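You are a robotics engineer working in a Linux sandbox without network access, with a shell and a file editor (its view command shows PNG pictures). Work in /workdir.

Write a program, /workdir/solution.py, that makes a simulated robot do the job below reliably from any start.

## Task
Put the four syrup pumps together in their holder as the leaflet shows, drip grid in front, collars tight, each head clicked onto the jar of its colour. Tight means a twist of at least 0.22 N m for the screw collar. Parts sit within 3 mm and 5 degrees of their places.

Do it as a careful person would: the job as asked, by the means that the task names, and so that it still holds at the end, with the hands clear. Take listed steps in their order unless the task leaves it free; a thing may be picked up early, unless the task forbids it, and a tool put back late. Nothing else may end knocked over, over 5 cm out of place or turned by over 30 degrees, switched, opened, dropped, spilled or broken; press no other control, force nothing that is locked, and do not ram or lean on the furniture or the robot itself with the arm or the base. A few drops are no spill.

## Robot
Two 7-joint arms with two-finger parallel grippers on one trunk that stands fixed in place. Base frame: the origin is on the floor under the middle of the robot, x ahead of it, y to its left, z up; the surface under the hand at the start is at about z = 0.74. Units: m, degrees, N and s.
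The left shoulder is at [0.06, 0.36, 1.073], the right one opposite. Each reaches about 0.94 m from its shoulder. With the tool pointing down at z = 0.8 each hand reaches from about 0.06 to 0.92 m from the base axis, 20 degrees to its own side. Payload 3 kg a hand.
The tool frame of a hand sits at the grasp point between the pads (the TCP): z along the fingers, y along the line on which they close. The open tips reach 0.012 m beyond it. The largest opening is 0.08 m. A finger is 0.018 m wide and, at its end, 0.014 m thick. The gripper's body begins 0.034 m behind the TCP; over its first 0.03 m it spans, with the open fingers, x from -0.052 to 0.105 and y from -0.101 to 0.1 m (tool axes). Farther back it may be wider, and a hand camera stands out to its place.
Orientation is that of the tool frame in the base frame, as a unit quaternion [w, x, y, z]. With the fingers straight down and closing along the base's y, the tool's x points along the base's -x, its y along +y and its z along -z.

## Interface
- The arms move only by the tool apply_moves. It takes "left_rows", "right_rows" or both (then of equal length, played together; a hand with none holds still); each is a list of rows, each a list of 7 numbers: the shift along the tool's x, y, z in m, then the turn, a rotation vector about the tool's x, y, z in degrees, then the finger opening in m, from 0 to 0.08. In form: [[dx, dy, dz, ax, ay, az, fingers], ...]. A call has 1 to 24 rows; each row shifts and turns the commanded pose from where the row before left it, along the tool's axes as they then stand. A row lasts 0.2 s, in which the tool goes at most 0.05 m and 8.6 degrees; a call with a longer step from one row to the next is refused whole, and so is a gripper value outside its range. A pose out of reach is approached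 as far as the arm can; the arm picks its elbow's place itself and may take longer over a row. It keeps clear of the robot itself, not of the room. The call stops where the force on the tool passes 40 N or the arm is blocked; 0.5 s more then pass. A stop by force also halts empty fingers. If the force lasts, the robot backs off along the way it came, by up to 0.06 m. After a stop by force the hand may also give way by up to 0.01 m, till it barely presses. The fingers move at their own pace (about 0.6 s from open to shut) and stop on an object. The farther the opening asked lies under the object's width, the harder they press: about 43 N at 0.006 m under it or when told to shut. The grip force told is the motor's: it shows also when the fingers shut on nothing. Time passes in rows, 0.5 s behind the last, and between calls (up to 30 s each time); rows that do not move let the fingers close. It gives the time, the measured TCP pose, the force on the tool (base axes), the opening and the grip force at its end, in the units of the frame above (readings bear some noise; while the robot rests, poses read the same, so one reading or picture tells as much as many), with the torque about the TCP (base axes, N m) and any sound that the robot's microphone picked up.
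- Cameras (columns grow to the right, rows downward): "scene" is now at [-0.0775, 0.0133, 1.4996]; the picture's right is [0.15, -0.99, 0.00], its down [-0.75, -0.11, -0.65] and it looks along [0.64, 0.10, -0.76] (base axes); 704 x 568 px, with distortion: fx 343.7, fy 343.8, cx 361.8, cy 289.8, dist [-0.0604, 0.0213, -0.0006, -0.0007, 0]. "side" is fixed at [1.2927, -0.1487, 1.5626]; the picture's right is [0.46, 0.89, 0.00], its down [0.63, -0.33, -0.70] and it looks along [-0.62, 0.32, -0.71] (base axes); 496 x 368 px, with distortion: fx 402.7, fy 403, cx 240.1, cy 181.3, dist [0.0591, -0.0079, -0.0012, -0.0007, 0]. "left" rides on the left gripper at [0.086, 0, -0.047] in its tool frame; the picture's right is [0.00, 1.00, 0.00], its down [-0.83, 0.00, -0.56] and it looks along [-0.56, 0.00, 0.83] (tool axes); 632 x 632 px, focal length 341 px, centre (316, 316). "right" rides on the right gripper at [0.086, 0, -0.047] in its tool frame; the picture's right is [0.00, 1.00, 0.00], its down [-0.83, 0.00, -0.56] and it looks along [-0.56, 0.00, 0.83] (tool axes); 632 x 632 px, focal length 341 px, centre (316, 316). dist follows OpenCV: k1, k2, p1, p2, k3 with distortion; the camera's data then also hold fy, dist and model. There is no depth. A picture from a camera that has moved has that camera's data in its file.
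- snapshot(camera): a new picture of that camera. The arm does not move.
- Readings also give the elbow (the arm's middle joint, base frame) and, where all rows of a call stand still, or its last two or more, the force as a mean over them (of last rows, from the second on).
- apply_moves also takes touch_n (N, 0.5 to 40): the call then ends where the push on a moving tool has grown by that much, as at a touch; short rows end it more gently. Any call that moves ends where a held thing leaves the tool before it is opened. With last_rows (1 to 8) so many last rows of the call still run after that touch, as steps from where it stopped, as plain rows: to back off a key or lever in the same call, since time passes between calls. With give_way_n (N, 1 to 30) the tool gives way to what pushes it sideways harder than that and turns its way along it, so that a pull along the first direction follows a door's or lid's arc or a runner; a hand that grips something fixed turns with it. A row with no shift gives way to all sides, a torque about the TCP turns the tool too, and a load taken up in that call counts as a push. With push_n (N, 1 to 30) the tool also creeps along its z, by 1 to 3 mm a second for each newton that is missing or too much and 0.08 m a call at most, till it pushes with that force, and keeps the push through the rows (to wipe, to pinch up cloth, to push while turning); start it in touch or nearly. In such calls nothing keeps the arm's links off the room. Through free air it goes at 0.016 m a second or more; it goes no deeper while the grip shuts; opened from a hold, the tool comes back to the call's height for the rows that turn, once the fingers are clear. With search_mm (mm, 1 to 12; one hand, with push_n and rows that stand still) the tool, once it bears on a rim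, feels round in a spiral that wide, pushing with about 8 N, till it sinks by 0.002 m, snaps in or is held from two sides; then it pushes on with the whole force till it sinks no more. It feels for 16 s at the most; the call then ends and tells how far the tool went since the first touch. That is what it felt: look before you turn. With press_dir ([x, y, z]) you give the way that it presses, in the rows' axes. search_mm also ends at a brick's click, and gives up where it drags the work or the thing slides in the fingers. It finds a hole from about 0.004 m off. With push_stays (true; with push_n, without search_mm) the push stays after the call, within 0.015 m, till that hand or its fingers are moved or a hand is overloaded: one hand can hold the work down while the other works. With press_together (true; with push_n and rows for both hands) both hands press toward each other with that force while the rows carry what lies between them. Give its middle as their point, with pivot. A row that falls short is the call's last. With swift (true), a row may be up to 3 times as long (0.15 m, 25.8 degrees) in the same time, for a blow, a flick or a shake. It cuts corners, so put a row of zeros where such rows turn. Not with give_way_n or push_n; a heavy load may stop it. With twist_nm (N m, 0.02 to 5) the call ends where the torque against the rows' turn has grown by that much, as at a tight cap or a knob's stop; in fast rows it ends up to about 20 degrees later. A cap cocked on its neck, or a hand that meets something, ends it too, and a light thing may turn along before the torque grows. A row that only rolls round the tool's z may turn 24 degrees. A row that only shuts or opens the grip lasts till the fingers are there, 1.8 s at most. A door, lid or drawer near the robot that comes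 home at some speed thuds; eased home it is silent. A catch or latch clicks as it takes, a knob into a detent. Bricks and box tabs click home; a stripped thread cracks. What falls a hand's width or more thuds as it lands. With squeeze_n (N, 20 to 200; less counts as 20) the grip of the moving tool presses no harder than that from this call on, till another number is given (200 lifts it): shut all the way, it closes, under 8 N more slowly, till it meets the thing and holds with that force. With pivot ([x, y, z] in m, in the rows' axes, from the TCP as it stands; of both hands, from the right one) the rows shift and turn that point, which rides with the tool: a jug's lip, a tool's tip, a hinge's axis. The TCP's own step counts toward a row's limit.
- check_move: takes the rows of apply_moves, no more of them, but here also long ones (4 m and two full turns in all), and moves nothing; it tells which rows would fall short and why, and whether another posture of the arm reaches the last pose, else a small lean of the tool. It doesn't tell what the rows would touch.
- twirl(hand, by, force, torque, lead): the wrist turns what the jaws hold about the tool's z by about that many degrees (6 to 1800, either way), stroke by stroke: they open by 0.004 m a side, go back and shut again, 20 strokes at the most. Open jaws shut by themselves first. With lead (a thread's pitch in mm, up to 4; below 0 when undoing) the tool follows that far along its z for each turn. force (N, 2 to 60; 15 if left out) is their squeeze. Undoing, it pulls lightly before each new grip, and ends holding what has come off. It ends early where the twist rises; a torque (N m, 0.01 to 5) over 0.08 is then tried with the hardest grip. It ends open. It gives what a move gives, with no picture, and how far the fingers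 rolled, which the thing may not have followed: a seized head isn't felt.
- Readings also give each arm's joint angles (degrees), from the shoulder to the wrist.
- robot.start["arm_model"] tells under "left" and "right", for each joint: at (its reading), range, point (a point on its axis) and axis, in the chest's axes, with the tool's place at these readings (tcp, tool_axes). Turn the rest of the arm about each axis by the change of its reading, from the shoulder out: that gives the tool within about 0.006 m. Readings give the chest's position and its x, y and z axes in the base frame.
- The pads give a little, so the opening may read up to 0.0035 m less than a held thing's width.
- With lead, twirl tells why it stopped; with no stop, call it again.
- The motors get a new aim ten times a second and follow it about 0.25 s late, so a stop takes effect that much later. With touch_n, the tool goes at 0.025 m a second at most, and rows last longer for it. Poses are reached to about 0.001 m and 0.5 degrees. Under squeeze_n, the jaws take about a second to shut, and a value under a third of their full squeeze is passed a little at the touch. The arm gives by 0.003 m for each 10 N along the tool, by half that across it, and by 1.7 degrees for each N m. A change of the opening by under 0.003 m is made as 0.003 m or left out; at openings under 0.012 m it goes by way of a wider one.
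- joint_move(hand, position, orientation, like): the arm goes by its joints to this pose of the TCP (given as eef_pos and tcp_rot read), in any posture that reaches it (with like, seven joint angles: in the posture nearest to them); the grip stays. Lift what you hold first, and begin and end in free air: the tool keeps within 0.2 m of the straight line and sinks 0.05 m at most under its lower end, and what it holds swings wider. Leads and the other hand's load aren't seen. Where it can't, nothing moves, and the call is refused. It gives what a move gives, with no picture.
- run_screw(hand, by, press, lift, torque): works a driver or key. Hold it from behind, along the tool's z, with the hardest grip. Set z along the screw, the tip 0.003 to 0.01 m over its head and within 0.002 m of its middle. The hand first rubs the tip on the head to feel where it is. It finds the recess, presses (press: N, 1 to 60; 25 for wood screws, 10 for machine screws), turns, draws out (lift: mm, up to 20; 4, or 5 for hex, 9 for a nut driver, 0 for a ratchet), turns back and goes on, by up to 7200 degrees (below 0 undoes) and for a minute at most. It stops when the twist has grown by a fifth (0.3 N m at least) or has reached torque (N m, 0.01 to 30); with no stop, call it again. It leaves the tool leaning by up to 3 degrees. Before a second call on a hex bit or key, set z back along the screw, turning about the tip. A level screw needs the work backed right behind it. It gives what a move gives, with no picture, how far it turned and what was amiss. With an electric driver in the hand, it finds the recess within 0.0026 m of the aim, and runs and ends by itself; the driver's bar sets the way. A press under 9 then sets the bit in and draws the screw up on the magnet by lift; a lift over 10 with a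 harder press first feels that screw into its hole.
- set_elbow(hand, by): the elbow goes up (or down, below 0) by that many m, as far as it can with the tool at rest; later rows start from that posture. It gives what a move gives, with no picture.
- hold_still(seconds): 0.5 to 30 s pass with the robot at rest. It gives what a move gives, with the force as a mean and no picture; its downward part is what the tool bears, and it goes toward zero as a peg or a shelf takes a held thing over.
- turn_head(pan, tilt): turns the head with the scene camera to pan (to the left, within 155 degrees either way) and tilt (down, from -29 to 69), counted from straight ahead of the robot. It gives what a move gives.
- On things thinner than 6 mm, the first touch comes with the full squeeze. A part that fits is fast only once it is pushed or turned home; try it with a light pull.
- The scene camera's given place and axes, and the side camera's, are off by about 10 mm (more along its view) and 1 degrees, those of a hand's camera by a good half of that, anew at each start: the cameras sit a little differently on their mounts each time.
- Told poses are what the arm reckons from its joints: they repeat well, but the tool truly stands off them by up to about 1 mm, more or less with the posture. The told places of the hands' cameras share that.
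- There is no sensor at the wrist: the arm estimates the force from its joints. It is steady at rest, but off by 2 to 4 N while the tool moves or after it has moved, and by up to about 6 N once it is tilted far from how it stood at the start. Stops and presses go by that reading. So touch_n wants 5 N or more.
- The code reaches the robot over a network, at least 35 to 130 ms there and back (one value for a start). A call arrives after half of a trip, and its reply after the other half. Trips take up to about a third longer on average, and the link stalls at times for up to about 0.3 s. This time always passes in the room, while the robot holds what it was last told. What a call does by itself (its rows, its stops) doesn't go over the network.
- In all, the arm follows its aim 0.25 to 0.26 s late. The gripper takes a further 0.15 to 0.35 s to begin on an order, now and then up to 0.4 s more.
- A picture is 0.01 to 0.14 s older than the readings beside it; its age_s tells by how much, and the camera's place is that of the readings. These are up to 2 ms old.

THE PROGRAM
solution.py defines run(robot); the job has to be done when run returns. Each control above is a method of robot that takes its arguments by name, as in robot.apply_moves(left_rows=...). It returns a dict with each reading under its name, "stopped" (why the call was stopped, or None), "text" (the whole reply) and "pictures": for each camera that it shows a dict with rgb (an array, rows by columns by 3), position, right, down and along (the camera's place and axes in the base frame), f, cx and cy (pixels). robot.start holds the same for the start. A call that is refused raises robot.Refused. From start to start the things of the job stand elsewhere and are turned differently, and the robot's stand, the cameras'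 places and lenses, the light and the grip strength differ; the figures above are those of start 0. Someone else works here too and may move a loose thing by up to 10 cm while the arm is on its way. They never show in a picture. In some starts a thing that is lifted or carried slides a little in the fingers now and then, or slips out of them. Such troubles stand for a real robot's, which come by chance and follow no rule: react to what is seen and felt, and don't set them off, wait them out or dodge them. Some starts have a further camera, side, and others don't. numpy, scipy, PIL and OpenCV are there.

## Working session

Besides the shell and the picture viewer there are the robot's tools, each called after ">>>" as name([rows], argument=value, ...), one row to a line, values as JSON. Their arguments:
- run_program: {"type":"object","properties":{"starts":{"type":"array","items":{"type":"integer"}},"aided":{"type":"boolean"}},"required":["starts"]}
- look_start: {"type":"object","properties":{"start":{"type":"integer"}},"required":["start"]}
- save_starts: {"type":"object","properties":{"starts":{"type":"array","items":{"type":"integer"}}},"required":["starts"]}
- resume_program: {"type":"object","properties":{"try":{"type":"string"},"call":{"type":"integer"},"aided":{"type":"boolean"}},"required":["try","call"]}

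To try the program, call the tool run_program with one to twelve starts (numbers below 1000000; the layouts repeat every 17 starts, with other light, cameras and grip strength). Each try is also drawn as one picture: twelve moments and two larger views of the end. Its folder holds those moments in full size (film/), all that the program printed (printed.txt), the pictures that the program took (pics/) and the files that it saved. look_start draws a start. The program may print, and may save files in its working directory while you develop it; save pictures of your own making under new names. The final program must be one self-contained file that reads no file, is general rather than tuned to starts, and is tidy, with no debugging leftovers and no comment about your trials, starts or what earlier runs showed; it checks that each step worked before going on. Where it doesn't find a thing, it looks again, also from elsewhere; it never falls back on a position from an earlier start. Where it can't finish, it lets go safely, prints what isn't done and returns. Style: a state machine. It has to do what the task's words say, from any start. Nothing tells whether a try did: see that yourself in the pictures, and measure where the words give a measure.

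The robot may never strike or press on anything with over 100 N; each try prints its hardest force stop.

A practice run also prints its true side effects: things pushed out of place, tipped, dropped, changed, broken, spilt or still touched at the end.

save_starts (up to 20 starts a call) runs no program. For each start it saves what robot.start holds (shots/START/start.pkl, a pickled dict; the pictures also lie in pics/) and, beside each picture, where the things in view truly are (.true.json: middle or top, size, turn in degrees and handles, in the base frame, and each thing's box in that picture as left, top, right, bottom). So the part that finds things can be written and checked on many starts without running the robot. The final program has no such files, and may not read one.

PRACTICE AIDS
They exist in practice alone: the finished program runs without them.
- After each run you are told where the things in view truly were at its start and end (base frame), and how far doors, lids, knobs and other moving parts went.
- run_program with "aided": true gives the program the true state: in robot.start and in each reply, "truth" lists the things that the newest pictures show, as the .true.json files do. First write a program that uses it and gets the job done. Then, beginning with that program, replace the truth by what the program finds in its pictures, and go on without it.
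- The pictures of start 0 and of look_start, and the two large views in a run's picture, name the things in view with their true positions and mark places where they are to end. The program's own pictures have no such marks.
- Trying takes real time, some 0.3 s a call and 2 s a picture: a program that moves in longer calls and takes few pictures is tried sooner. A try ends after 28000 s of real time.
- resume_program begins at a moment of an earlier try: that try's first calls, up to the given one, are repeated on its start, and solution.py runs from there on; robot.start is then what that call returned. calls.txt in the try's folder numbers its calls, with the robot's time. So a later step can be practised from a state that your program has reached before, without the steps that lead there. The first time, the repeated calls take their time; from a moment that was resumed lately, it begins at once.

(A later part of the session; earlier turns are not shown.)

```bash
cd /workdir; cat src/g_job.py
```

```text
# ---------------------------------------------------------------- the job

STEPS = ("grid", "jar", "body", "collar", "head")  # the leaflet's order
BASES = {"body": "jar", "collar": "body", "head": "collar"}  # what a part is lined up with
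NAMES = (*FIXTURES, *(f"{colour} jar" for colour in FLAVOURS), "grid", *(f"{colour} head" for colour in FLAVOURS),
         *["collar"] * 4, *["body"] * 4)  # in the order in which they are looked for
AREA = (0.2, -0.8), (1.08, 0.8)
FINE_SPANS = (0.003, 0.002, 0.001)
THREAD = 0.006  # how far a collar screws down
TORQUE, LEAST_TORQUE = 0.35, 0.28  # N m; a little of it is lost as the fingers open
MOST_SURVEYS, MOST_MOVES = 12, 70


def seat_play(thing):
    """How far from its seat a part may be and yet be brought home without lifting it."""
    return 0.025 if thing.kind == "grid" else 0.0055


class State(enum.Enum):
    SURVEY, CHOOSE, PICK, CARRY, AIM, FIT, RELEASE, SLIDE, SETTLE, TIGHTEN, CLICK, RECOVER, FINISH, END = range(14)


class Job:
    """The state machine.  Each state has the method of its name, which gives the next state or
    raises Trouble."""

    def __init__(self, robot):
        self.rig = Rig(robot)
        chest = make_pose(robot.start["chest position"], np.transpose(robot.start["chest axes"]))
        self.arms = {hand: Arm(robot.start["arm_model"][hand], chest) for hand in HANDS}
        self.things = [Thing(name) for name in NAMES]
        self.holder, self.table = self.things[0], None
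        self.seats = {}  # the seat of each part that is in it
        self.fast = set()  # the parts that have settled, are tight or have clicked
        self.move = self.placing = None  # what a hand works on, and where it is to set that down
        self.loaded = self.calibrated = self.inspected = False
        self.least = TIGHT  # the narrowest gap to plan with
        self.failed, self.surveys, self.moves, self.slides, self.misses = [], 0, 0, 0, 0

    def run(self):
        state = State.SURVEY
        while state is not State.END:
            try:
                state = getattr(self, state.name.lower())()
            except Trouble as trouble:
                print(f"{state.name.lower()}: {trouble}")
                state = {State.RECOVER: State.SURVEY, State.FINISH: State.END}.get(state, State.RECOVER)
        undone = self.undone()
        print("Not done: " + ", ".join(undone) if undone else "The four pumps stand finished in their holder.")

    # ------------------------------------------------------------ what is known

    def known(self, but=None):
        return [thing for thing in self.things if thing.pose is not None and thing is not but]

    def loose(self, kind):
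        return [thing for thing in self.things if thing.kind == kind and thing not in self.seats]

    def seated(self, kind, seat):
        return next((thing for thing, own in self.seats.items() if thing.kind == kind and own == seat), None)

    def unfastened(self):
        return [thing for thing in self.seats if thing.kind in ("grid", "collar", "head") and thing not in self.fast]

    def undone(self):
        return ([f"{thing.name} not fitted" for kind in STEPS for thing in self.loose(kind)]
                + [f"{thing.name} not fast" for thing in self.unfastened()])

    def seat_pose(self, kind, seat):
        pose = self.holder.pose @ (shift(TRAY_MIDDLE, 0, FLOOR) if kind == "grid" else shift(0, POCKETS[seat], SEAT_Z[kind]))
        base = self.seated(BASES.get(kind), seat)
        return shift(*(base.pose - pose)[:2, 3]) @ pose if base else pose

    def free_seats(self, thing):
        seats = {"grid": ["tray"], "body": FLAVOURS, "collar": FLAVOURS}.get(thing.kind, thing.name.split()[:1])
        return [(seat, self.seat_pose(thing.kind, seat)) for seat in seats if not self.seated(thing.kind, seat)]

    def planner(self, thing=None):
        """A planner that, while a move is under way, does not give it up for a narrower gap."""
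        return Planner(self.arms, self.known(), self.table, thing, self.failed, self.least - TIGHT * bool(self.move))

    def in_the_way(self, thing, kind):
        """Whether a part lies on the holder or on a part of this step, or is a pump body that has
        to be laid out anew and may be harder to get at behind the jars."""
        lowered = Thing(thing.name, shift(z=-0.004) @ thing.pose)
        under = [other for other in self.known(thing) if other is self.holder or other in self.loose(kind)]
        return (any(overlap(lowered, other) > 0 for other in under)
                or thing.kind == "body" and not self.planner(thing).holds(thing.pose, True))

    # ------------------------------------------------------------ looking

    def locate(self, views):
        """Checks the last part of each seat and every loose thing, and searches for those that have gone."""
        for thing in {seat: thing for thing, seat in self.seats.items()}.values():
            if not self.sits(thing, views):
                print(f"The {thing.name} is not in its seat.")
                del self.seats[thing]
                self.fast.discard(thing)
        for thing in self.known(self.holder):
            if thing not in self.seats:
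                fit = fit_outline(thing, thing.pose, views, self.known(thing), freedom(thing, thing.pose))
                thing.pose = fit.pose
                if not (sure(thing, fit) and supported(thing, self.known(thing))):
                    thing.pose = None
        volume = None
        for name in dict.fromkeys(NAMES):
            lost = [thing for thing in self.things if thing.name == name and thing.pose is None]
            if lost:
                if volume is None or name == "body":
                    volume = Volume(views, *AREA, self.known())
                    self.table = volume.table_outline() if self.table is None else self.table
                    volume.keep_within(self.table)
                for thing, fit in zip(lost, find(volume, name, len(lost), views, self.known())):
                    thing.pose = fit.pose
                    volume.take(thing)
                    for seat, pose in self.free_seats(thing) if thing.kind in STEPS and self.holder.pose is not None else ():
                        if distance(pose, fit.pose) < seat_play(thing) and lean(fit.pose) < (12 if seat == "tray" else 6):
                            self.seats[thing] = seat

    def sits(self, thing, views):
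        """Whether the views agree that a part is at its seat.  Notes where exactly it is, and
        that it is not fast if it stands too high."""
        free = (0.002, 0.002, 0, 0, 0, 1) if thing.kind == "grid" and thing in self.fast else (0.003, 0.003, 0.003, 3, 3, 3)
        fit = fit_outline(thing, thing.pose, views, self.known(thing), free, (0.008, 0.005, *FINE_SPANS))
        off = inverse(self.seat_pose(thing.kind, self.seats[thing])) @ fit.pose
        if fit.count < 25:
            return True
        if fit.quality < 0.3 or np.linalg.norm(off[:2, 3]) > seat_play(thing):
            return False
        thing.pose = shift(*(fit.pose - thing.pose)[:2, 3]) @ thing.pose
        if thing.kind in ("jar", "body"):
            return off[2, 3] < 0.005 and lean(off) < 7
        if off[2, 3] + THREAD * (thing.kind == "collar") > 0.0025:
            self.fast.discard(thing)
        return True

    def sight(self, thing, view):
        """Whether a view close by shows a loose thing about in its place.  Notes where exactly."""
        fit = fit_outline(thing, thing.pose, [view], self.known(thing), np.array(freedom(thing, thing.pose)) / 3)
        if fit.quality > 0.35:
            thing.pose = fit.pose
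        return fit.quality > 0.35

    def watch(self, view, but):
        """Makes sure that the loose things near a hand are still in their places."""
        for thing in self.known(but):
            if thing not in self.seats and thing.kind not in FIXTURES and distance_over_table(thing.pose, view.tool) < 0.2:
                fit = fit_outline(thing, thing.pose, [view], self.known(thing), np.zeros(6), (0.003,))
                if fit.count > 30 and fit.quality < 0.2 and bare_share(view, thing, self.known(thing)) > 0.5:
                    raise Trouble(f"a {thing.name} nearby has moved")

    def check_grip(self):
        if not -0.004 < self.rig.opening(self.move.hand) - self.move.grasp.width < 0.004:
            raise Trouble(f"the fingers do not hold the {self.move.thing.name}")

    def check_load(self):
        """Takes up how the part now sits between the fingers, and gives the view that shows it."""
        move, thing = self.move, self.move.thing
        self.check_grip()
        view, = self.rig.look(move.hand)
        spin_of = 3 if thing.kind == "head" else 0.5
        near, far = [fit_outline(thing, view.tool @ inverse(move.grasp.pose), [view], self.known(thing),
                                 (slide, 0.0003, slide, spin_of, swing, spin_of), spans, view.tool)
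                     for slide, swing, spans in ((0.001, 2, FINE_SPANS), (0.004, 6, (0.012, 0.008, 0.005, *FINE_SPANS)))]
        fit = far if far.quality > near.quality + 0.08 else near
        if fit.quality < 0.3:
            raise Trouble(f"the {thing.name} is not seen between the fingers")
        if thing.kind != "grid":  # seen end on, it shows its tilt too poorly
            move.grasp = self.placing.grasp = replace(move.grasp, pose=inverse(fit.pose) @ view.tool)
        thing.pose = view.tool @ inverse(move.grasp.pose)
        return view

    def clings(self, view):
        """Whether the part that was let go has come along with one of the fingers."""
        thing, grasp = self.move.thing, self.move.grasp
        poses = [view.tool @ shift(y=side * (view.opening - grasp.width) / 2) @ inverse(grasp.pose) for side in (-1, 1)]
        fits = [fit_outline(thing, pose, [view], self.known(thing), (0.002, 0.002, 0.002, 2, 2, 2)) for pose in poses]
        return any(fit.quality > 0.5 and fit.count > 20 for fit in fits)

    # ------------------------------------------------------------ moving

    def travel(self, hand, end, opening):
        legs = self.planner().way(hand, self.rig.pose(hand), end, opening)
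        if legs is None:
            raise Trouble(f"the {hand} hand has no free way")
        self.rig.fingers[hand] = opening
        self.follow(hand, legs, EMPTY)

    def follow(self, hand, legs, pace):
        for leg in legs:
            if not alike(leg[0], leg[-1], 0.001, 0.5):
                self.rig.follow(hand, leg[1:], pace)
                planned, actual = self.arms[hand].forward(np.array([self.posture(hand), self.rig.joints(hand)]))[2][:, 3, 2]
                if planned - actual > 0.012 and leg is not legs[0]:
                    self.rig.raise_elbow(hand, planned - actual)

    def park(self, hand):
        place = mirrored(hand, *PARK)
        if distance(self.rig.pose(hand), place) > 0.01:
            self.travel(hand, place, self.rig.fingers[hand])
            if self.drift(hand) > 20:
                self.rig.take_posture(hand, self.posture(hand))

    def posture(self, hand):
        return self.arms[hand].solve(self.rig.pose(hand)[None])[0][0]

    def drift(self, hand):
        """How far an arm's shoulder has wandered from the posture that the planner reckons with."""
        return math.degrees(abs(self.posture(hand) - self.rig.joints(hand))[:3].max())

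    def go_over(self):
        """Brings the hand over the thing of its move, with the other hand out of the way."""
        self.inspected = False
        self.park(next(hand for hand in HANDS if hand != self.move.hand))
        if self.drift(self.move.hand) > 50:
            self.park(self.move.hand)
        self.travel(self.move.hand, self.move.poses[-1], self.move.opening)

    def close_in(self):
        """Comes down to just above a loose thing, looking on the way.  Tells whether the move
        still suits it."""
        move, thing = self.move, self.move.thing
        planned = thing.pose
        self.go_over()
        for last in (False, True):
            before, (view,) = thing.pose, self.rig.look(move.hand)
            if not self.sight(thing, view) and (not last or bare_share(view, thing, self.known(thing)) > 0.4):
                raise Trouble(f"the {thing.name} is no longer where it was")
            self.watch(view, thing)
            if np.linalg.norm(apply(thing.pose - planned, thing.shape.corners), axis=1).max() > 0.004:
                return False
            move.poses = [thing.pose @ inverse(before) @ pose for pose in move.poses]
            if not last:
                self.descend(move.poses[-2])
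        return True

    def take_hold(self):
        """Shuts the fingers, at first only a little too far, in case one of them meets something fixed."""
        self.rig.grip(self.move.hand, max(0, self.move.grasp.width - 0.008))
        self.check_grip()
        self.loaded, self.rig.fingers[self.move.hand] = True, 0

    def descend(self, pose):
        """Lowers the open hand by feel."""
        hand = self.move.hand
        self.rig.sync(hand)
        if self.rig.push(hand, [pose], 0.004, touch_n=8) and distance(self.rig.pose(hand), pose) > 0.003:
            raise Trouble("the fingers met something")

    def lower(self, depth, touch, step=0.002):
        """Lowers the held part to so far under its target, or till it touches.  Gives how far it
        then is above the target."""
        hand, tool = self.move.hand, self.placing.home
        self.rig.sync(hand)
        level = shift(z=max(-depth, self.rig.pose(hand)[2, 3] - tool[2, 3] - step)) @ tool
        self.rig.push(hand, [level, shift(z=-depth) @ tool], step, touch_n=touch)
        return self.rig.pose(hand)[2, 3] - tool[2, 3]

    def withdraw(self):
        """Lifts the open hand off a thing, to where it can look at it."""
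        hand = self.move.hand
        self.rig.sync(hand)
        tool = self.rig.pose(hand)
        under_spout = self.move.thing.kind == "head" and self.move.grasp and not self.move.grasp.fitting
        clear = tool @ shift(z=-0.035) if under_spout else raised(tool, 0.03)
        self.rig.follow(hand, [clear, self.arms[hand].within_reach(clear, hover(tool)[2, 3])], SLOW)

    def touch_top(self, depth):
        """Sets the fingertips on the thing.  Gives how much higher than expected that happens."""
        hand, tool = self.move.hand, self.move.poses[0]
        self.descend(shift(z=0.016) @ tool)
        self.rig.push(hand, [shift(z=-depth) @ tool], 0.001, touch_n=6)
        return self.rig.pose(hand)[2, 3] - tool[2, 3]

    def drag(self, shifts):
        """Presses the fingertips on the thing under them and moves them through level shifts."""
        hand = self.move.hand
        pressed = shift(z=-0.003) @ self.rig.pose(hand)
        self.rig.push(hand, [pressed, *(shift(*by) @ pressed for by in shifts)], 0.0015)

    # ------------------------------------------------------------ the states

    def survey(self):
        self.surveys += 1
        if self.surveys > MOST_SURVEYS:
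            return State.FINISH
        if self.holder.pose is not None:
            for hand in HANDS:
                self.park(hand)
        views = []
        for offset in (0, 0.05, 0.1):
            views += self.rig.survey(offset)
            self.calibrated = self.calibrated or calibrate(views, self.rig.mounts) < 1.5
            self.locate(views)
            if self.calibrated and all(thing.pose is not None for thing in self.things if thing.kind != "stand"):
                break
        self.inspected = True
        return State.FINISH if self.holder.pose is None else State.CHOOSE

    def choose(self):
        self.move = self.placing = None
        self.moves, self.misses = self.moves + 1, 0
        if self.moves > MOST_MOVES:
            return State.FINISH
        for thing in self.unfastened():
            return self.choose_fastening(thing)
        kind = next((kind for kind in STEPS if self.loose(kind)), None)
        if kind is None:
            return State.FINISH if self.inspected else State.SURVEY
        waiting = [thing for step in STEPS[STEPS.index(kind):] for thing in self.loose(step) if thing.pose is not None]
        parts = [thing for thing in waiting if thing.kind == kind]
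        blocking = [thing for thing in waiting if self.in_the_way(thing, kind)]
        transfer = self.direct(thing for thing in blocking if thing in parts) or self.relay(blocking)
        if not transfer:
            transfer = self.direct(parts)
            cost = transfer[1].cost if transfer else math.inf
            if kind == "grid" and parts and self.slides < 3 and cost > 5:
                for move in self.planner(parts[0]).slides(self.free_seats(parts[0])):
                    if move.cost < cost - 1:
                        self.move = move
                        return State.SLIDE
        transfer = transfer or self.relay(parts)
        if not transfer and parts and self.least > -TIGHT:
            self.least -= TIGHT
            return State.CHOOSE
        if not transfer:
            print(f"No {kind} can be taken.")
            return State.FINISH if self.inspected else State.SURVEY
        self.move, self.placing = transfer
        return State.PICK

    def direct(self, things):
        """The easiest transfer that brings one of the things to its seat."""
        found = [next(self.planner(thing).direct(thing.pose, self.free_seats(thing)), None) for thing in things]
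        return min(filter(None, found), key=lambda pair: pair[1].cost, default=None)

    def relay(self, things):
        """A transfer that lays one of the things in a free place."""
        for thing in things:
            planner, seats = self.planner(thing), self.free_seats(thing)
            found = list(itertools.islice(planner.relays(planner.holds(thing.pose, False), seats), 1))
            if thing.kind == "body" and not (found and found[0][0].cost < 3):
                found += itertools.islice(planner.relays(planner.pinches(), seats), 1)
            if found:
                return min(found, key=lambda pair: pair[0].cost)
        return None

    def choose_fastening(self, thing):
        planner, pose = self.planner(thing), self.seat_pose(thing.kind, self.seats[thing])
        state = {"grid": State.SETTLE, "collar": State.TIGHTEN, "head": State.CLICK}[thing.kind]
        for self.move in planner.twists(pose) if state is State.TIGHTEN else planner.presses(pose):
            return state
        raise Trouble(f"no hand gets at the {thing.name}")

    def pick(self):
        move = self.move
        if not self.close_in():
            return State.CHOOSE
        self.descend(move.poses[0])
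        self.take_hold()
        self.rig.follow(move.hand, [move.poses[1]], SLOW)
        self.check_load()
        return State.CARRY

    def carry(self):
        if not self.carry_to([(self.placing.seat, self.placing.target)]):
            raise Trouble(f"the {self.move.thing.name} cannot be brought there as it is held")
        return State.AIM

    def carry_to(self, targets):
        move, planner = self.move, self.planner(self.move.thing)
        for placing in planner.placings([move], targets):
            legs = planner.way(move.hand, self.rig.pose(move.hand), placing.aim, placing.opening, move.grasp)
            if legs:
                self.placing = placing
                self.follow(move.hand, legs, LOADED)
                return True
        return False

    def aim(self):
        placing, thing = self.placing, self.move.thing
        base = self.seated(BASES.get(thing.kind), placing.seat)
        for _ in range(3):
            self.rig.follow(placing.hand, [placing.aim], SLOW)
            view = self.check_load()
            self.watch(view, thing)
            if base:
                fit = fit_outline(base, base.pose, [view], self.known(base), (0.0015, 0.0015, 0, 0, 0, 0), FINE_SPANS)
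                if fit.quality > 0.45 and fit.count > 25:
                    placing.target = shift(*(fit.pose - placing.target)[:2, 3]) @ placing.target
            if angle(placing.aim, view.tool) > 12:
                return State.CARRY
            if alike(placing.aim, view.tool, 0.002, 2):
                break
        return State.FIT

    def fit(self):
        """Each miss is followed by a new look and a try a little to one side."""
        placing, kind = self.placing, self.move.thing.kind
        aside = 0.0012 * (self.misses > 1) * turn(Z, 137 * self.misses)[:3, 0]
        placing.target = shift(*aside) @ placing.target
        if placing.seat is None:
            fitted = self.lower(0.001 - placing.drop, 6) < placing.drop + 0.004
        elif kind == "grid":
            fitted = self.fit_grid()
        elif kind == "jar":
            fitted = self.fit_jar()
        elif kind == "head":
            fitted = self.lower(-0.02, 6) < 0.022 and self.lower(0, 6, 0.0015) < 0.0115 and self.press_head()
        else:
            fitted = self.lower(-0.014, 6, 0.003) < 0.016 and self.lower(0.004, 7, 0.0015) < 0.0025
        if fitted:
            return State.RELEASE
        placing.target = shift(*-aside) @ placing.target
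        self.rig.follow(placing.hand, [shift(z=placing.aim[2, 3] - self.rig.pose(placing.hand)[2, 3]) @ self.rig.pose(placing.hand)], SLOW)
        self.misses += 1
        if self.misses > (7 if placing.seat else 0):
            raise Trouble(f"the {self.move.thing.name} does not go home")
        return State.AIM

    def fit_grid(self):
        hand, grasp = self.move.hand, self.move.grasp
        poses = [pose @ grasp.pose for pose in end_first(self.placing.target, grasp, self.holder.pose[:3, 0])]
        self.rig.follow(hand, poses[:1], SLOW)
        return not self.rig.push(hand, poses[1:-1], 0.003, touch_n=18) and self.rig.push(hand, poses[-1:], 0.001, touch_n=7)

    def fit_jar(self):
        hand = self.move.hand
        poses = [pose @ self.move.grasp.pose for pose in corner_first(self.placing.target, self.move.grasp)]
        self.rig.follow(hand, poses[:1], SLOW)
        return (not self.rig.push(hand, poses[1:2], 0.003, touch_n=8) and not self.rig.push(hand, poses[2:], 0.002, touch_n=30)
                and self.lower(0.003, 10, 0.003) < 0.003)

    def press_head(self):
        """Presses harder and harder, till the head clicks or slides in the fingers."""
        hand, home = self.move.hand, self.placing.home[2, 3]
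        for force in (20, 30):
            if self.rig.press(hand, force):
                self.fast.add(self.move.thing)
            if self.move.thing in self.fast or self.rig.pose(hand)[2, 3] < home - 0.001:
                break
        return True

    def release(self):
        placing, thing, hand = self.placing, self.move.thing, self.move.hand
        widest = self.planner(thing).widest(self.rig.pose(hand), placing.opening)
        self.rig.grip(hand, widest if placing.seat else placing.opening)
        self.loaded, self.least, thing.pose = False, TIGHT, placing.target
        if placing.seat:
            self.seats[thing] = placing.seat
        self.withdraw()
        view, = self.rig.look(hand)
        if self.sits(thing, [view]) if placing.seat else self.sight(thing, view):
            return State.CHOOSE
        if self.misses > 3 or not self.clings(view):
            raise Trouble(f"the {thing.name} is not where it was put")
        self.misses += 1
        self.seats.pop(thing, None)
        self.fast.discard(thing)
        self.take_hold()
        return State.AIM

    def slide(self):
        """Drags the grid over the table, to where the fingers get round it."""
        move, thing = self.move, self.move.thing
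        if not self.close_in():
            return State.CHOOSE
        self.slides += 1
        if abs(self.touch_top(0.004)) > 0.003:
            raise Trouble("the grid's top is not felt")
        way = (move.poses[1] - move.poses[0])[:3, 3]
        self.drag([way])
        self.withdraw()
        view, = self.rig.look(move.hand)
        thing.pose = max((fit_outline(thing, shift(*share * way) @ thing.pose, [view], self.known(thing), freedom(thing, thing.pose))
                          for share in np.linspace(0, 1, 6)), key=quality_of).pose
        return State.CHOOSE

    def settle(self):
        """Feels whether the grid is down in its tray, and rubs it in where it rests on a rim."""
        grid, hand, (front, along) = self.move.thing, self.move.hand, self.holder.pose[:3, :2].T
        seat = self.seat_pose("grid", "tray")
        home = (seat - grid.pose)[:3, 3] * (1, 1, 0) - 0.003 * front
        self.go_over()
        for width in (0.005, 0.01, 0.016, 0):
            if self.touch_top(0.003) < 0.002:
                self.fast.add(grid)
                grid.pose = seat
                self.withdraw()
                return State.CHOOSE
            if width:
                self.drag([home, home + width * along, home - width * along, home])
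                self.rig.follow(hand, [shift(z=0.008) @ self.rig.pose(hand)], SLOW)
                self.rig.follow(hand, [shift(z=0.018) @ self.move.poses[0]], SLOW)
                home = -0.003 * front
        del self.seats[grid]
        raise Trouble("the grid does not go down into its tray")

    def tighten(self):
        move, collar = self.move, self.move.thing
        lowest, rolled, tight = move.poses[0][2, 3] - 0.0045, 0, False
        self.go_over()
        self.descend(move.poses[0])
        while not tight and rolled < 2000:
            room = self.rig.pose(move.hand)[2, 3] - lowest
            more, tight = self.rig.twirl(move.hand, 360, float(np.clip(1000 * room, 0.01, 3)), TORQUE if rolled < 1400 else LEAST_TORQUE)
            rolled += max(more, 60)
        self.withdraw()
        if tight:
            self.fast.add(collar)
            collar.pose = shift(z=-THREAD) @ self.seat_pose("collar", self.seats[collar])
        if not self.sits(collar, self.rig.look(move.hand)) or collar not in self.fast:
            raise Trouble("the collar is not down and tight")
        return State.CHOOSE

    def click(self):
        """Presses a head home with the shut fingers."""
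        move, head = self.move, self.move.thing
        self.go_over()
        self.touch_top(0.002)
        self.rig.press(move.hand, 30)
        self.withdraw()
        self.fast.add(head)
        if not self.sits(head, self.rig.look(move.hand)) or head not in self.fast:
            raise Trouble(f"the {head.name} does not click")
        return State.CHOOSE

    def recover(self):
        """Sets down what the hand still holds, frees the hand and looks at everything anew."""
        move, loaded, self.loaded = self.move, self.loaded, False
        if move:
            self.failed.append(move)
            if loaded and self.rig.opening(move.hand) > 0.001:
                self.set_down()
            if loaded:
                move.thing.pose = None
            self.rig.grip(move.hand, max(move.opening, self.rig.opening(move.hand) + 0.008))
            if self.rig.pose(move.hand)[2, 3] < move.poses[-1][2, 3] + 0.1:
                self.withdraw()
            self.move = None
        return State.SURVEY

    def set_down(self):
        """Lowers the held part onto a free place or, failing that, onto where it was taken."""
        move, hand = self.move, self.move.hand
        self.rig.follow(hand, [shift(z=0.03) @ self.rig.pose(hand)], SLOW)
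        sag = 0.025 * (abs(self.rig.opening(hand) - move.grasp.width) > 0.004)  # it has slid on to a thinner place
        move.grasp = replace(move.grasp, pose=move.grasp.pose @ shift(*sag * self.rig.pose(hand)[2, :3]))
        patches = (itertools.islice(self.planner(move.thing).patches(move.thing.middle, stance), 8)
                   for stance in stances(move.thing.kind))
        if any(map(self.carry_to, itertools.chain.from_iterable(patches))):
            self.lower(0.002 + sag - self.placing.drop, 6)
        else:
            self.rig.follow(hand, [shift(z=OVERHEAD_Z - 0.1 - self.rig.pose(hand)[2, 3]) @ self.rig.pose(hand)], LOADED)
            self.rig.follow(hand, [shift(z=OVERHEAD_Z - 0.1 - move.poses[0][2, 3]) @ move.poses[0]], LOADED)
            self.rig.push(hand, [move.poses[0]], 0.004, touch_n=6)

    def finish(self):
        if self.holder.pose is not None:
            for hand in HANDS:
                self.park(hand)
        return State.END


def run(robot):
    Job(robot).run()
```

```bash
cd /workdir; cat src/e_plan.py
```

```text
# ---------------------------------------------------------------- arms and clearance

TIGHT, CLEAR = 0.002, 0.012  # the least gaps at work and on the way
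LINK_RADIUS = 0.06
LOOK_Z = 0.89  # an empty hand travels and looks from here or higher, above every loose thing


class Arm:
    """The kinematics of one arm, for many poses at once."""

    def __init__(self, model, chest):
        self.at, self.limits = np.radians(model["at"]), np.radians(model["range"]).T
        self.limits[0, 3] = math.radians(29)  # a straighter elbow follows badly
        self.axes, self.points = unit(model["axis"]) @ chest[:3, :3].T, apply(chest, model["point"])
        self.tool = chest @ make_pose(model["tcp"], Rotation.from_matrix(np.transpose(model["tool_axes"])).as_matrix())

    def forward(self, joints):
        """The tool's places and axes, and the joints' places and axes."""
        rotation, origin, points, axes = np.tile(np.eye(3), (len(joints), 1, 1)), np.zeros(3), [], []
        for point, axis, change in zip(self.points, self.axes, (joints - self.at).T[..., None, None]):
            points.append(origin + rotation @ point)
            axes.append(rotation @ axis)
            cross = np.cross(np.eye(3), axis)
            rotation = rotation @ (np.eye(3) + np.sin(change) * cross + (1 - np.cos(change)) * (cross @ cross))
            origin = points[-1] - rotation @ point
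        return origin + rotation @ self.tool[:3, 3], rotation @ self.tool[:3, :3], np.stack(points, 1), np.stack(axes, 1)

    def might_reach(self, pose):
        return np.linalg.norm(pose[:3, 3] - 0.21 * pose[:3, 2] - self.points[0]) < 0.81

    def within_reach(self, pose, height):
        """A pose lifted to at least a height, and drawn in as far as that puts it out of reach."""
        lifted = shift(z=max(0, height - pose[2, 3])) @ pose
        before, after = (apply(tool, -0.21 * Z) - self.points[0] for tool in (pose, lifted))
        excess = np.linalg.norm(after) - max(0.77, np.linalg.norm(before))
        return shift(*-1.5 * max(0, excess) * unit(after * (1, 1, 0))) @ lifted

    def solve(self, poses):
        """For each pose: the joint angles with the elbow up, how strained they are (infinite out
        of reach), and the middles of balls that cover forearm and wrist."""
        goal, aim = poses[:, :3, 3], poses[:, :3, :3]
        flange = goal - 0.21 * aim[..., 2]
        joints = np.tile(np.radians([0, 15, 0, 100, 0, 60, 0]), (len(poses), 1))
        joints[:, 0] = self.axes[0, 2] * np.arctan2(*(flange - self.points[0]).T[1::-1])
        joints[:, 6] = np.sign(self.axes[6] @ self.tool[:3, 2]) * spin(self.forward(joints)[1].swapaxes(1, 2) @ aim)
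        for _ in range(16):
            place, rotation, points, axes = self.forward(joints)
            error = np.c_[goal - place, 0.15 * np.cross(rotation, aim, axis=1).sum(2)]
            rates = np.concatenate([np.cross(axes, place[:, None] - points), 0.3 * axes], axis=2)
            pull = joints * (0, 0, -0.3, 0, -0.1, 0, 0)
            rest = error[..., None] - rates.swapaxes(1, 2) @ pull[..., None]
            step = pull + (rates @ np.linalg.solve(rates.swapaxes(1, 2) @ rates + 1e-4 * np.eye(6), rest))[..., 0]
            joints += step / np.maximum(1, abs(step).max(1, keepdims=True) / 0.4)
        middle = self.limits[:, 6].mean()
        joints[:, 6] = (joints[:, 6] - middle + math.pi) % (2 * math.pi) - math.pi + middle
        margin = np.degrees(np.minimum(joints - self.limits[0], self.limits[1] - joints))
        strain = ((np.maximum(0, 1 - margin / 25) ** 2).sum(1) + np.maximum(0, 1 - abs(joints[:, 5]) / 0.45) ** 2
                  + 0.4 * (joints[:, [2, 4]] ** 2).sum(1))
        strain[(margin.min(1) < 4) | (np.linalg.norm(error, axis=1) > 0.003)] = np.inf
        wrist, forearm, side = points[:, 5], points[:, 3] - points[:, 5], 0.06 * axes[:, 5]
        balls = [flange, *(wrist + share * forearm for share in (0, 0.25, 0.5, 0.75, 1)),
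                 *(wrist + share * forearm + sign * side for share in (0, 0.25) for sign in (-1, 1))]
        return joints, strain, np.stack(balls, 1)


def spin(rotations):
    """The part of rotations that is a turn about z, in radians."""
    return np.arctan2(rotations[..., 1, 0] - rotations[..., 0, 1], rotations[..., 0, 0] + rotations[..., 1, 1])


class Room:
    """The things that a hand, its arm and its load must keep clear of."""

    def __init__(self, things):
        self.cloud = np.vstack([apply(thing.pose, thing.shape.cloud) for thing in things if thing.pose is not None])
        self.tree = KDTree(self.cloud)
        self.rows = np.ascontiguousarray(self.cloud.T, np.float32)

    def gap(self, pose, boxes):
        """How far boxes that ride on a pose stay from the things, up to CLEAR."""
        low, high = np.array(boxes, np.float32).swapaxes(0, 1)[..., None]
        pose = pose.astype(np.float32)
        local = pose[:3, :3].T @ (self.rows - pose[:3, 3:])
        local = local[:, ((local > low.min(0) - CLEAR) & (local < high.max(0) + CLEAR)).all(0)]
        outside = np.maximum(low - local, local - high)
        return (np.linalg.norm(np.maximum(outside, 0), axis=1) + np.minimum(outside.max(1), 0)).min(initial=CLEAR)

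    def arm_gap(self, balls):
        """Half of how far the links stay from table and things, as their posture is not sure."""
        nearest = self.tree.query(balls, distance_upper_bound=LINK_RADIUS + 2 * CLEAR)[0].min()
        return (min(nearest, balls[..., 2].min() - TABLE_Z) - LINK_RADIUS) / 2


def height_of(pose, boxes):
    """How far boxes that ride on a pose stay above the table."""
    return pose[2, 3] + (np.array(boxes) * pose[2, :3]).min(1).sum(1).min() - TABLE_Z


def distance_over_table(a, b):
    return float(np.linalg.norm(a[:2, 3] - b[:2, 3]))


def raised(tool, by):
    """A tool pose higher up, such that the fingers slide off what stands between them."""
    up = Z - tool[2, 1] * tool[:3, 1]
    return shift(*(by * up / up[2])) @ tool


def hover(tool):
    return shift(z=max(LOOK_Z - tool[2, 3], 0.07) - 0.03) @ raised(tool, 0.03)


def arc(a, b, long_way):
    """Poses from a to b, turning about the vertical the short or the long way round."""
    yaw = math.degrees(spin(b[:3, :3] @ a[:3, :3].T))
    yaw -= long_way * math.copysign(360, yaw)
    shares = np.linspace(0, 1, 2 + int(max(distance(a, b) / 0.02, max(abs(yaw), angle(a, b)) / 6)))
    poses = blend(a, make_pose(b[:3, 3], (turn(Z, -yaw) @ b)[:3, :3]), shares)
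    poses[:, :3, :3] = Rotation.from_rotvec(np.outer(shares * math.radians(yaw), Z)).as_matrix() @ poses[:, :3, :3]
    return poses


# ---------------------------------------------------------------- grasps and seats

SYMMETRY = {"grid": 180, "jar": 90, "body": 15, "collar": 15, "head": 360}  # turns about z that change nothing
SEAT_Z = {"grid": FLOOR, "jar": FLOOR, "body": 0.093, "collar": 0.101, "head": 0.140}  # a collar's on the thread's start
AIM_RISE = {"grid": 0.045, "jar": 0.045, "body": 0.108, "collar": 0.068, "head": 0.030}  # where a part is still clear
GRID_DROP = 0.0185  # the holder's block keeps the fingers from going lower


@dataclass(eq=False)
class Grasp:
    pose: np.ndarray  # the tool's, in the frame of the held thing
    width: float
    cost: float
    fitting: bool = True  # whether it can bring the part into its seat
    slack: float = 0.014  # how much wider the fingers open
    swing: np.ndarray = field(default_factory=make_pose)  # how the thing turns as the fingers shut on it askew

    @property
    def opening(self):
        return self.width + self.slack


def body_grasps():
    """Across stem, chamber or tube, or lengthwise on the rim of the flange."""
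    sites = ((0.051, 0.0114, 0.0, (0, 0.003)), (0.055, 0.0114, 0.5, (0, 0.003)), (-0.001, 0.022, 0.0, (0.002, 0.004, 0.007)),
             (-0.009, 0.022, 0.2, (0.002, 0.004, 0.007)), (-0.04, 0.008, 1.5, (0.004, 0.007)))
    for (along, width, cost, backs), pitch in itertools.product(sites, range(-150, 151, 15)):
        for back in backs:
            pose = downward((0, 0, along), 0, pitch) @ shift(z=-back)
            yield Grasp(pose, width, cost + 120 * back, along > 0 and abs(pitch) < 91)
    for side in (90, -90):
        yield Grasp(shift(0.024, 0, 0.0165) @ turn(Y, -90) @ turn(Z, side), 0.003, 1.2, False)


# Where the fingers can pinch a lying pump body: width, cost, their turn from crosswise, and the
# ranges of the place along it, the tool's stand-off and side step, its pitch, roll and skew, and
# the fingers' slack.
PINCH_SITES = [(width, cost, side + flip, np.array([along, back, aside, pitch, (-55, 55), (-35, 35), (0.008, 0.034)]).T)
               for width, cost, side, along, back, aside, pitch in (
                   (0.0114, 0.3, 0, (0.043, 0.058), (0, 0.008), (0, 0), (-60, 60)),
                   (0.022, 0.0, 0, (-0.013, 0.001), (0.001, 0.008), (0, 0), (-60, 60)),
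                   (0.008, 1.5, 0, (-0.06, -0.036), (0.004, 0.009), (0, 0), (-60, 60)),
                   (0.003, -1.6, 90, (0.0165, 0.0165), (0.0235, 0.0245), (-0.005, 0.005), (0, 0)))
               for flip in (0, 180)]


def pinch(width, cost, side, along, back, aside, pitch, roll, skew, slack):
    """A grasp on a lying pump body, which turns into line as the fingers shut on it askew."""
    pose = shift(z=along) @ turn(Z, roll) @ turn(Y, -90) @ turn(Z, side) @ turn(Y, pitch) @ shift(aside, 0, -back)
    cost += 120 * back + 100 * abs(aside) + abs(skew) / 20 + 100 * max(0, 0.014 - slack)
    return Grasp(pose, width, cost, False, slack, shift(z=along) @ turn(X, skew) @ shift(z=-along))


def top_grasps(kind):
    """From above, with the fingertips of a leaning hand as deep as a straight one's."""
    tip, width, most = {"grid": (0.013, 0.050, 20), "jar": (0.068, 0.056, 50), "collar": (0.012, 0.044, 40),
                        "head": (0.005, 0.032, 50)}[kind]
    for pitch, slack in itertools.product(range(-most, most + 1, 10), (0.014, 0.008)):
        height = tip + 0.012 * math.cos(math.radians(pitch)) + 0.009 * math.sin(math.radians(abs(pitch)))
        cost = abs(pitch) / 30 + 100 * (0.014 - slack)
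        if kind == "grid":
            for aside, roll in itertools.product(np.arange(-0.12, 0.13, 0.03), range(-10, 11, 5)):
                pose = turn(Z, 90) @ shift(aside, 0, height - 0.0003 * abs(roll)) @ turn(X, roll)
                yield Grasp(pose @ downward((0, 0, 0), 0, pitch), width, cost + 25 * abs(aside) + abs(roll) / 6, slack=slack)
        else:
            for yaw in (0, -25, 25) if kind == "head" else (0,):
                yield Grasp(downward((0, 0, height), yaw, pitch), width, cost + abs(yaw) / 60, slack=slack)


def side_grasps(kind):
    """Across a part from any side, to take it however it lies.  The slanting ones can turn it over."""
    sites = {"jar": ((0.056, 0.004, 0.084, 90), (0.031, 0.089, JAR_TOP, 15)), "collar": ((0.044, 0, 0.0175, 15),),
             "head": ((0.032, 0, 0.025, 15),)}  # width, from and to which height, step of the turn about the axis
    pitches = [sign * pitch for sign in (-1, 1) for pitch in (30, 40, 45, 50, 60, 70, 80, 90, 105, 120, 130, 135, 150, 170)]
    for width, low, high, step in sites[kind]:
        crest = np.outer(np.arange(low, high, 0.001), Z)
        for along, back, pitch in itertools.product(np.linspace(low, high, 7), (0, 0.004, 0.008), pitches):
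            pose = downward((0, 0, along), 0, pitch) @ shift(z=-back)
            held = np.sum((abs(apply(inverse(pose), crest) - 0.003 * Z) < 0.008).all(1))  # mm of it between the pads
            for yaw in range(0, SYMMETRY[kind], step) if held >= 6 else ():
                yield Grasp(turn(Z, yaw) @ pose, width, 8 / held + abs(abs(pitch) % 90 - 45) / 45 + (high > 0.1), False)
    for top, back in {"collar": [(COLLAR_TOP, 0.015)], "head": [(HEAD_TOP, 0.007)]}.get(kind, ()):
        for yaw, side in itertools.product(range(0, SYMMETRY[kind], 15), (-90, 90)):
            yield Grasp(turn(Z, yaw) @ shift(back, 0, top / 2) @ turn(Y, -90) @ turn(Z, side), top, 2, False)


@functools.cache
def bulk(name):
    return Room([Thing(name, np.eye(4))])


def spares(name, tool, opening):
    """Whether an open hand keeps off the part between its fingers."""
    return bulk(name).gap(tool, HAND_BOXES) > 0.003 and bulk(name).gap(tool, finger_boxes(opening)) > 0.0005


@functools.cache
def grasps(name, tumbled):
    """The ways to hold a part that keep the rest of the hand off it."""
    kind = Thing(name).kind
    found = body_grasps() if kind == "body" else [*top_grasps(kind), *(side_grasps(kind) if tumbled else ())]
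    return [replace(grasp, pose=turn(Z, yaw) @ grasp.pose) for grasp in found if spares(name, grasp.pose, grasp.width + 0.005)
            for yaw in range(0, 360, min(SYMMETRY[kind], 180))]


def squared(thing, pose):
    """The same pose, but a round thing rolled about its axis so that its y lies level."""
    return pose @ turn(Z, heading(pose[2, :3])) if SYMMETRY[thing.kind] < 90 and lean(pose) > 20 else pose


def corner_first(target, grasp):
    """A jar's poses into its pocket: it dips one corner in, finds the pocket's corner with it,
    and straightens up there."""
    stiff = target[:3, :3] @ np.rint(grasp.pose[:3, 1])
    soft = np.cross(stiff, Z)
    corner = make_pose(target[:3, 3] + JAR_HALF * (soft + stiff))
    steps = ((-4, -4, 8, 10), (-4, -4, -4.2, 10), (2.5, -2, -4.2, 10), (2.5, 2.5, -4.2, 10), (3, 2.5, -4.2, 7),
             (3.6, 2.5, -4.2, 4), (4.2, 2.5, -4.2, 0), (4.2, 2, -7, 0), (0, 0, -12, 0))  # mm from the rim's corner, lean
    return [shift(*((a * soft + b * stiff + up * Z) / 1000 + (BLOCK_TOP - FLOOR) * Z)) @ corner
            @ turn(np.cross(Z, soft + stiff), tilt) @ inverse(corner) @ target for a, b, up, tilt in steps]


def end_first(target, grasp, front):
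    """The grid's poses into its tray: it dips one end in beside the block and slides that to the
    tray's end, so that the other end drops clear of its rim."""
    side, hinge = math.copysign(1, -grasp.pose[1, 3]), make_pose(grasp.pose[:3, 3])
    tilt = math.degrees((GRID_DROP + 0.002) / (0.165 + abs(grasp.pose[1, 3])))
    steps = ((3, -8, 45), (3, -8, 33), (-1, -8, 33), (-1, -8, 1000 * GRID_DROP), (0, -6, 1000 * GRID_DROP),
             (0, 16, 1000 * GRID_DROP))  # mm to the front, toward the low end and up
    return [shift(*(ahead * front + side * along * target[:3, 1] + up * Z) / 1000) @ target
            @ hinge @ turn(X, -side * tilt) @ inverse(hinge) for ahead, along, up in steps]


def slant_for(thing, target, grasp):
    """How a part leans as a low hand lays it down; let go, it tips the rest of the way."""
    tool, most = target @ grasp.pose, {("collar", 0): 35, ("head", 0): 28, ("head", 90): 15}
    by = np.clip(140 - lean(tool), 0, most.get((thing.kind, round(lean(target))), 0))
    leaning = target @ turn(grasp.pose[:3, 1], -by * np.sign(tool[2, 0]))
    return inverse(target) @ shift(z=TABLE_Z - apply(leaning, thing.shape.corners)[:, 2].min()) @ leaning if by else np.eye(4)


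def stances(kind):
    """The ways in which a kind of part can be laid down, in groups, the handiest first."""
    return [[LYING]] if kind == "body" else [[np.eye(4)], ON_SIDE[kind], ON_TOP[kind]] if kind in ON_TOP else [[np.eye(4)]]


# ---------------------------------------------------------------- planning

@dataclass(eq=False)
class Move:
    """A hand's work on a thing.  Its poses begin with the one at the thing and end with those
    from which the hand comes down.  A move that sets the thing down has a target."""
    hand: str
    poses: list
    opening: float
    cost: float = 0.0
    thing: Thing = None
    grasp: Grasp = None
    target: np.ndarray = None
    seat: str = None  # a flavour or "tray"; None if the thing is put on the table
    drop: float = 0.0  # how far above the target the fingers have to let go
    slant: np.ndarray = field(default_factory=make_pose)  # how the thing leans from the target till then

    @property
    def home(self):
        """The tool's pose with the thing at its target."""
        return self.target @ self.slant @ self.grasp.pose

    @property
    def aim(self):
        """The tool's pose just above that."""
        return shift(z=AIM_RISE[self.thing.kind] if self.seat else 0.025) @ self.home


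def boxes_of(thing):
    return [(solid.low, solid.high) for solid in thing.shape.solids]


class Planner:
    """Finds moves among the things as they stand now; one of them is the thing to work on."""

    def __init__(self, arms, things, table, thing=None, failed=(), least=TIGHT):
        self.arms, self.table, self.thing, self.failed, self.least = arms, table, thing, failed, least
        self.room = Room([other for other in things if other is not thing])
        self.whole = Room(things)

    def rank(self, moves, most, leeway=0.0):
        """The best of the moves that the arms reach and have room for, or lack only the leeway."""
        able, least = [], self.least - leeway
        for hand, arm in self.arms.items():
            own = [move for move in moves if move.hand == hand and arm.might_reach(move.poses[0])]
            if own:
                _, strain, balls = arm.solve(np.array([pose for move in own for pose in move.poses]))
                ends = np.cumsum([len(move.poses) for move in own])[:-1]
                for move, strains, links in zip(own, np.split(strain, ends), np.split(balls, ends)):
                    tool = move.poses[0]
                    cost = move.cost + strains.max() + 1.5 * (1 + tool[2, 2]) + 3 * abs(tool[2, 1])
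                    cost += sum(1.5 for other in self.failed if other.hand == hand
                                and distance(other.poses[0], tool) < 0.012 and angle(other.poses[0], tool) < 25)
                    able.append((cost, move, links))
        found = []
        for cost, move, links in sorted(able, key=lambda entry: entry[0]):
            if len(found) >= most and cost > found[most - 1].cost or math.isinf(cost):
                break
            boxes = HAND_BOXES + finger_boxes(move.opening)
            tips = height_of(move.poses[0], boxes)
            gap = min(CLEAR if tips >= TIGHT else tips, height_of(move.poses[0], HAND_BOXES), self.room.arm_gap(links))
            for pose in move.poses:
                gap = min(gap, self.room.gap(pose, boxes)) if gap >= least else gap
            if gap >= least:
                cost += 0.005 / max(gap, TIGHT) - 0.005 / CLEAR + 1000 * max(0, TIGHT - gap)
                bisect.insort(found, replace(move, cost=cost), key=cost_of)
        return found[:most]

    def takes(self, pose, choice):
        """The moves that take the thing with one of these grasps, where it has this pose."""
        pose, moves = squared(self.thing, pose), []
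        for grasp in choice:
            tool = pose @ grasp.swing @ grasp.pose
            if tool[2, 2] < -0.4 and abs(tool[2, 1]) < (0.72 if self.thing.kind == "jar" else 0.4):
                poses = [tool, raised(tool, 0.03), hover(tool)]
                moves += [Move(hand, poses, grasp.opening, grasp.cost, self.thing, grasp) for hand in HANDS]
        return moves

    def holds(self, pose, fitting):
        tumbled = not fitting and self.thing.kind in ON_TOP and lean(pose) > 20
        choice = [grasp for grasp in grasps(self.thing.name, tumbled) if grasp.fitting or not fitting]
        return self.rank(self.takes(pose, choice), 600)

    def pinches(self):
        """Holds on a pump body in a tight place, bred from random ones."""
        pose, chance, found = squared(self.thing, self.thing.pose), np.random.default_rng(len(self.failed)), []
        for *site, (low, high) in PINCH_SITES:
            genes, best = chance.uniform(0, 1, (900, len(low))), []
            for spread in (0.12, 0.1, 0.07, 0.05, 0.04, 0.03, 0.02, 0):
                tried = {pinch(*site, *(low + gene * (high - low))): gene for gene in genes}
                best = self.rank([move for move in self.takes(pose, tried) if self.arms[move.hand].might_reach(move.poses[0])
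                                  and spares("body", move.grasp.swing @ move.grasp.pose, move.opening - 0.006)
                                  and spares("body", move.grasp.pose, move.opening - 0.003)
                                  and self.room.gap(pose @ move.grasp.swing, boxes_of(self.thing)) > -0.001], 5, 0.04)
                genes = [np.clip(tried[move.grasp] + spread * bool(k) * chance.normal(size=len(low)), 0, 1)
                         for move in best for k in range(20)]
            found += self.takes(pose, [move.grasp for move in best])
        return self.rank(found, 40)

    def placings(self, holds, targets):
        """The moves that bring the held thing to one of the targets, pairs of seat and pose."""
        kind, moves = self.thing.kind, []
        turns = np.array([turn(Z, yaw) for yaw in range(0, 360, SYMMETRY[kind])])
        for hold, (seat, pose) in itertools.product(holds, targets):
            tools, opening = pose @ turns @ hold.grasp.pose, hold.grasp.width + 0.01
            for target in pose @ turns[(tools[:, 2, 2] < 0.1) & (abs(tools[:, 2, 1]) < 0.2)]:
                slant = np.eye(4) if seat else slant_for(self.thing, target, hold.grasp)
                tool = target @ slant @ hold.grasp.pose
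                drop = max(GRID_DROP * (seat == "tray"), 0.0025 - height_of(tool, HAND_BOXES + finger_boxes(opening)))
                turning = abs(spin(tool[:3, :3] @ hold.poses[0][:3, :3].T))
                cost = hold.cost + 0.1 * turning + 0.5 * distance(tool, hold.poses[0]) + 200 * drop * (seat is None)
                move = replace(hold, target=target, seat=seat, opening=opening, cost=cost, drop=drop, slant=slant)
                move.poses = [shift(z=drop) @ tool, move.aim]
                if seat and kind == "jar":
                    move.poses.append(corner_first(move.target, move.grasp)[3] @ move.grasp.pose)
                elif seat == "tray":
                    move.poses += [step @ move.grasp.pose for step in end_first(move.target, move.grasp, pose[:3, 0])[3::2]]
                moves += [move] * bool(seat or drop < 0.012)
        return self.rank(moves, 4)

    def way(self, hand, start, end, opening, grasp=None):
        """Legs that lead up, across and down from one tool pose to another, as low as is safe.
        With a grasp, the hand carries the thing."""
        boxes, arm = HAND_BOXES + finger_boxes(opening), self.arms[hand]
        room = self.room if grasp else self.whole
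        riders = [(np.eye(4), boxes)] + ([(inverse(grasp.pose), boxes_of(self.thing))] if grasp else [])
        lowest = max(min(start[2, 3], end[2, 3]), 0 if grasp else LOOK_Z)
        for height in np.arange(lowest, 1.2, 0.025):
            a, b = (arm.within_reach(pose, height) for pose in (start, end))
            for long_way in (False, True):
                legs = [arc(start, a, False), arc(a, b, long_way), arc(b, end, False)]
                joints, strain, balls = arm.solve(np.vstack(legs))
                if np.isinf(strain[2:]).any() or abs(np.diff(joints, axis=0)).max() > 0.6:
                    continue
                across = [pose for pose in (*legs[0], *legs[2]) if min(distance_over_table(pose, start),
                                                                        distance_over_table(pose, end)) > 0.002]
                if (room.arm_gap(balls[2:]) > self.least and room.arm_gap(balls[len(legs[0]):-len(legs[2])]) > CLEAR
                        and all(room.gap(pose, boxes) > self.least for pose in (*legs[0][2:], *legs[2]))
                        and all(min(room.gap(pose @ at, parts), height_of(pose @ at, parts)) >= CLEAR
                                for pose in (*legs[1], *across) for at, parts in riders)):
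                    return legs
                break
        return None

    def transfers(self, holds, targets):
        """Pairs of a move that takes the thing and one that sets it down, with a way between."""
        for first in range(0, len(holds), 12):
            for placing in self.placings(holds[first:first + 12], targets):
                hold = next(hold for hold in holds if hold.grasp is placing.grasp and hold.hand == placing.hand)
                if self.way(hold.hand, hold.poses[1], placing.aim, placing.opening, hold.grasp):
                    yield hold, placing

    def direct(self, pose, seats):
        """Transfers that bring the thing from a pose to one of the seats."""
        return self.transfers(self.holds(pose, True), seats)

    def patches(self, goal, stance):
        """Free places on the table, the handiest on the way to a goal first.  Each is given as
        the targets that lay the thing down there in a stance."""
        thing, tree = self.thing, KDTree(self.room.cloud[:, :2])
        spots = np.array(list(itertools.product(np.arange(0.3, 0.9, 0.02), np.arange(-0.6, 0.6, 0.02))))
        edge = np.array([cv2.pointPolygonTest(self.table, tuple(spot), True) for spot in spots])
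        ways = [turn(Z, yaw) @ shift(*-apply(way, thing.shape.middle)[:2]) @ way
                for way in stance for yaw in range(0, 360 if lean(way) else SYMMETRY[thing.kind], 30)]
        outlines = np.array([apply(way, thing.shape.cloud[::len(thing.shape.cloud) // 25])[:, :2] for way in ways])
        free = np.minimum(tree.query(spots[:, None, None] + outlines, distance_upper_bound=0.1)[0].min(2),
                          edge[:, None] - thing.shape.radius)
        cost = (np.linalg.norm(spots - thing.middle[:2], axis=1) + np.linalg.norm(spots - goal[:2], axis=1)
                + 6 * np.maximum(0, 0.08 - free.mean(1)) + 2 * np.maximum(0, abs(spots[:, 0] - 0.55) - 0.1))
        cost[free.max(1) < 0.03] = np.inf
        while np.isfinite(cost.min()):
            best = cost.argmin()
            cost[np.linalg.norm(spots - spots[best], axis=1) < 0.1] = np.inf
            yield [(None, shift(*spots[best], TABLE_Z) @ way) for way, room in zip(ways, free[best]) if room >= 0.03]

    def relays(self, holds, seats):
        """Transfers to a free place from which the thing can be brought to one of the seats or,
        if it has tumbled, at least into a handier stance."""
        goal, handier = np.mean([pose[:3, 3] for _, pose in seats], axis=0), None
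        for stance in stances(self.thing.kind)[:1 + round(lean(self.thing.pose) / 90 + 0.25)]:
            for targets in itertools.islice(self.patches(goal, stance), 8 * bool(holds)):
                for hold, placing in itertools.islice(self.transfers(holds, targets), 3):
                    if (next(self.direct(placing.target, seats), None)
                            or handier and next(self.transfers(self.holds(placing.target, False), handier), None)):
                        yield hold, placing
            handier = next(self.patches(goal, stance), None)

    def widest(self, tool, opening):
        """How far the fingers have room to open, from an opening that they have room for."""
        return max(min(opening + more, 0.08) for more in (0, 0.005, 0.01, 0.014)
                   if not more or self.room.gap(tool, finger_boxes(opening + more)) > TIGHT)

    def presses(self, pose, drag=np.zeros(3)):
        """The moves that set the fingertips on top of the grid or a head, and may drag it."""
        moves, (top, opening) = [], (GRID_TOP, 0.04) if self.thing.kind == "grid" else (HEAD_TOP, 0.0)
        for hand, yaw, pitch in itertools.product(HANDS, (0, 180), range(-30, 31, 10)):
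            tool = pose @ downward((0, 0, top), yaw, pitch) @ shift(z=-0.012) @ shift(0.009 * np.sign(pitch))
            tool = shift(z=pose[2, 3] + top - TABLE_Z - height_of(tool, finger_boxes(opening))) @ tool
            poses = [tool, shift(*drag) @ tool, raised(tool, 0.03), hover(tool)]
            moves.append(Move(hand, poses, opening, abs(pitch) / 15, self.thing))
        return self.rank(moves, 1)

    def twists(self, pose):
        """The moves that take a collar on its jar and leave room to turn it either way."""
        moves = []
        for hand, side, askew in itertools.product(HANDS, (90, -90), (0, -15, 15)):
            tool = pose @ downward((0, 0, COLLAR_TOP + 0.005), side + askew)
            poses = [tool, *(tool @ turn(Z, by) for by in (-65, -35, 35, 65)), raised(tool, 0.03), hover(tool)]
            moves.append(Move(hand, poses, 0.058, abs(askew) / 10, self.thing))
        return self.rank(moves, 1)

    def slides(self, seats):
        """Presses that drag the grid to where it can be taken, each with the cost of that."""
        pose, found = self.thing.pose, []
        least = min(0.004, self.room.gap(pose, boxes_of(self.thing)))
        for along in (0, -0.05, 0.05, -0.1, 0.1):
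            for across in np.arange(-0.04, 0.041, 0.004):
                drag = pose[:3, :3] @ (across, along, 0)
                if np.linalg.norm(drag) > 0.002 and all(self.room.gap(shift(*share * drag) @ pose, boxes_of(self.thing))
                                                        >= least - 0.001 for share in (0.5, 1)):
                    for _, placing in itertools.islice(self.direct(shift(*drag) @ pose, seats), 1):
                        found += [replace(move, cost=move.cost + placing.cost + 20 * np.linalg.norm(drag))
                                  for move in self.presses(pose, drag)]
            if found:
                break
        return sorted(found, key=cost_of)


def cost_of(move):
    return move.cost
```

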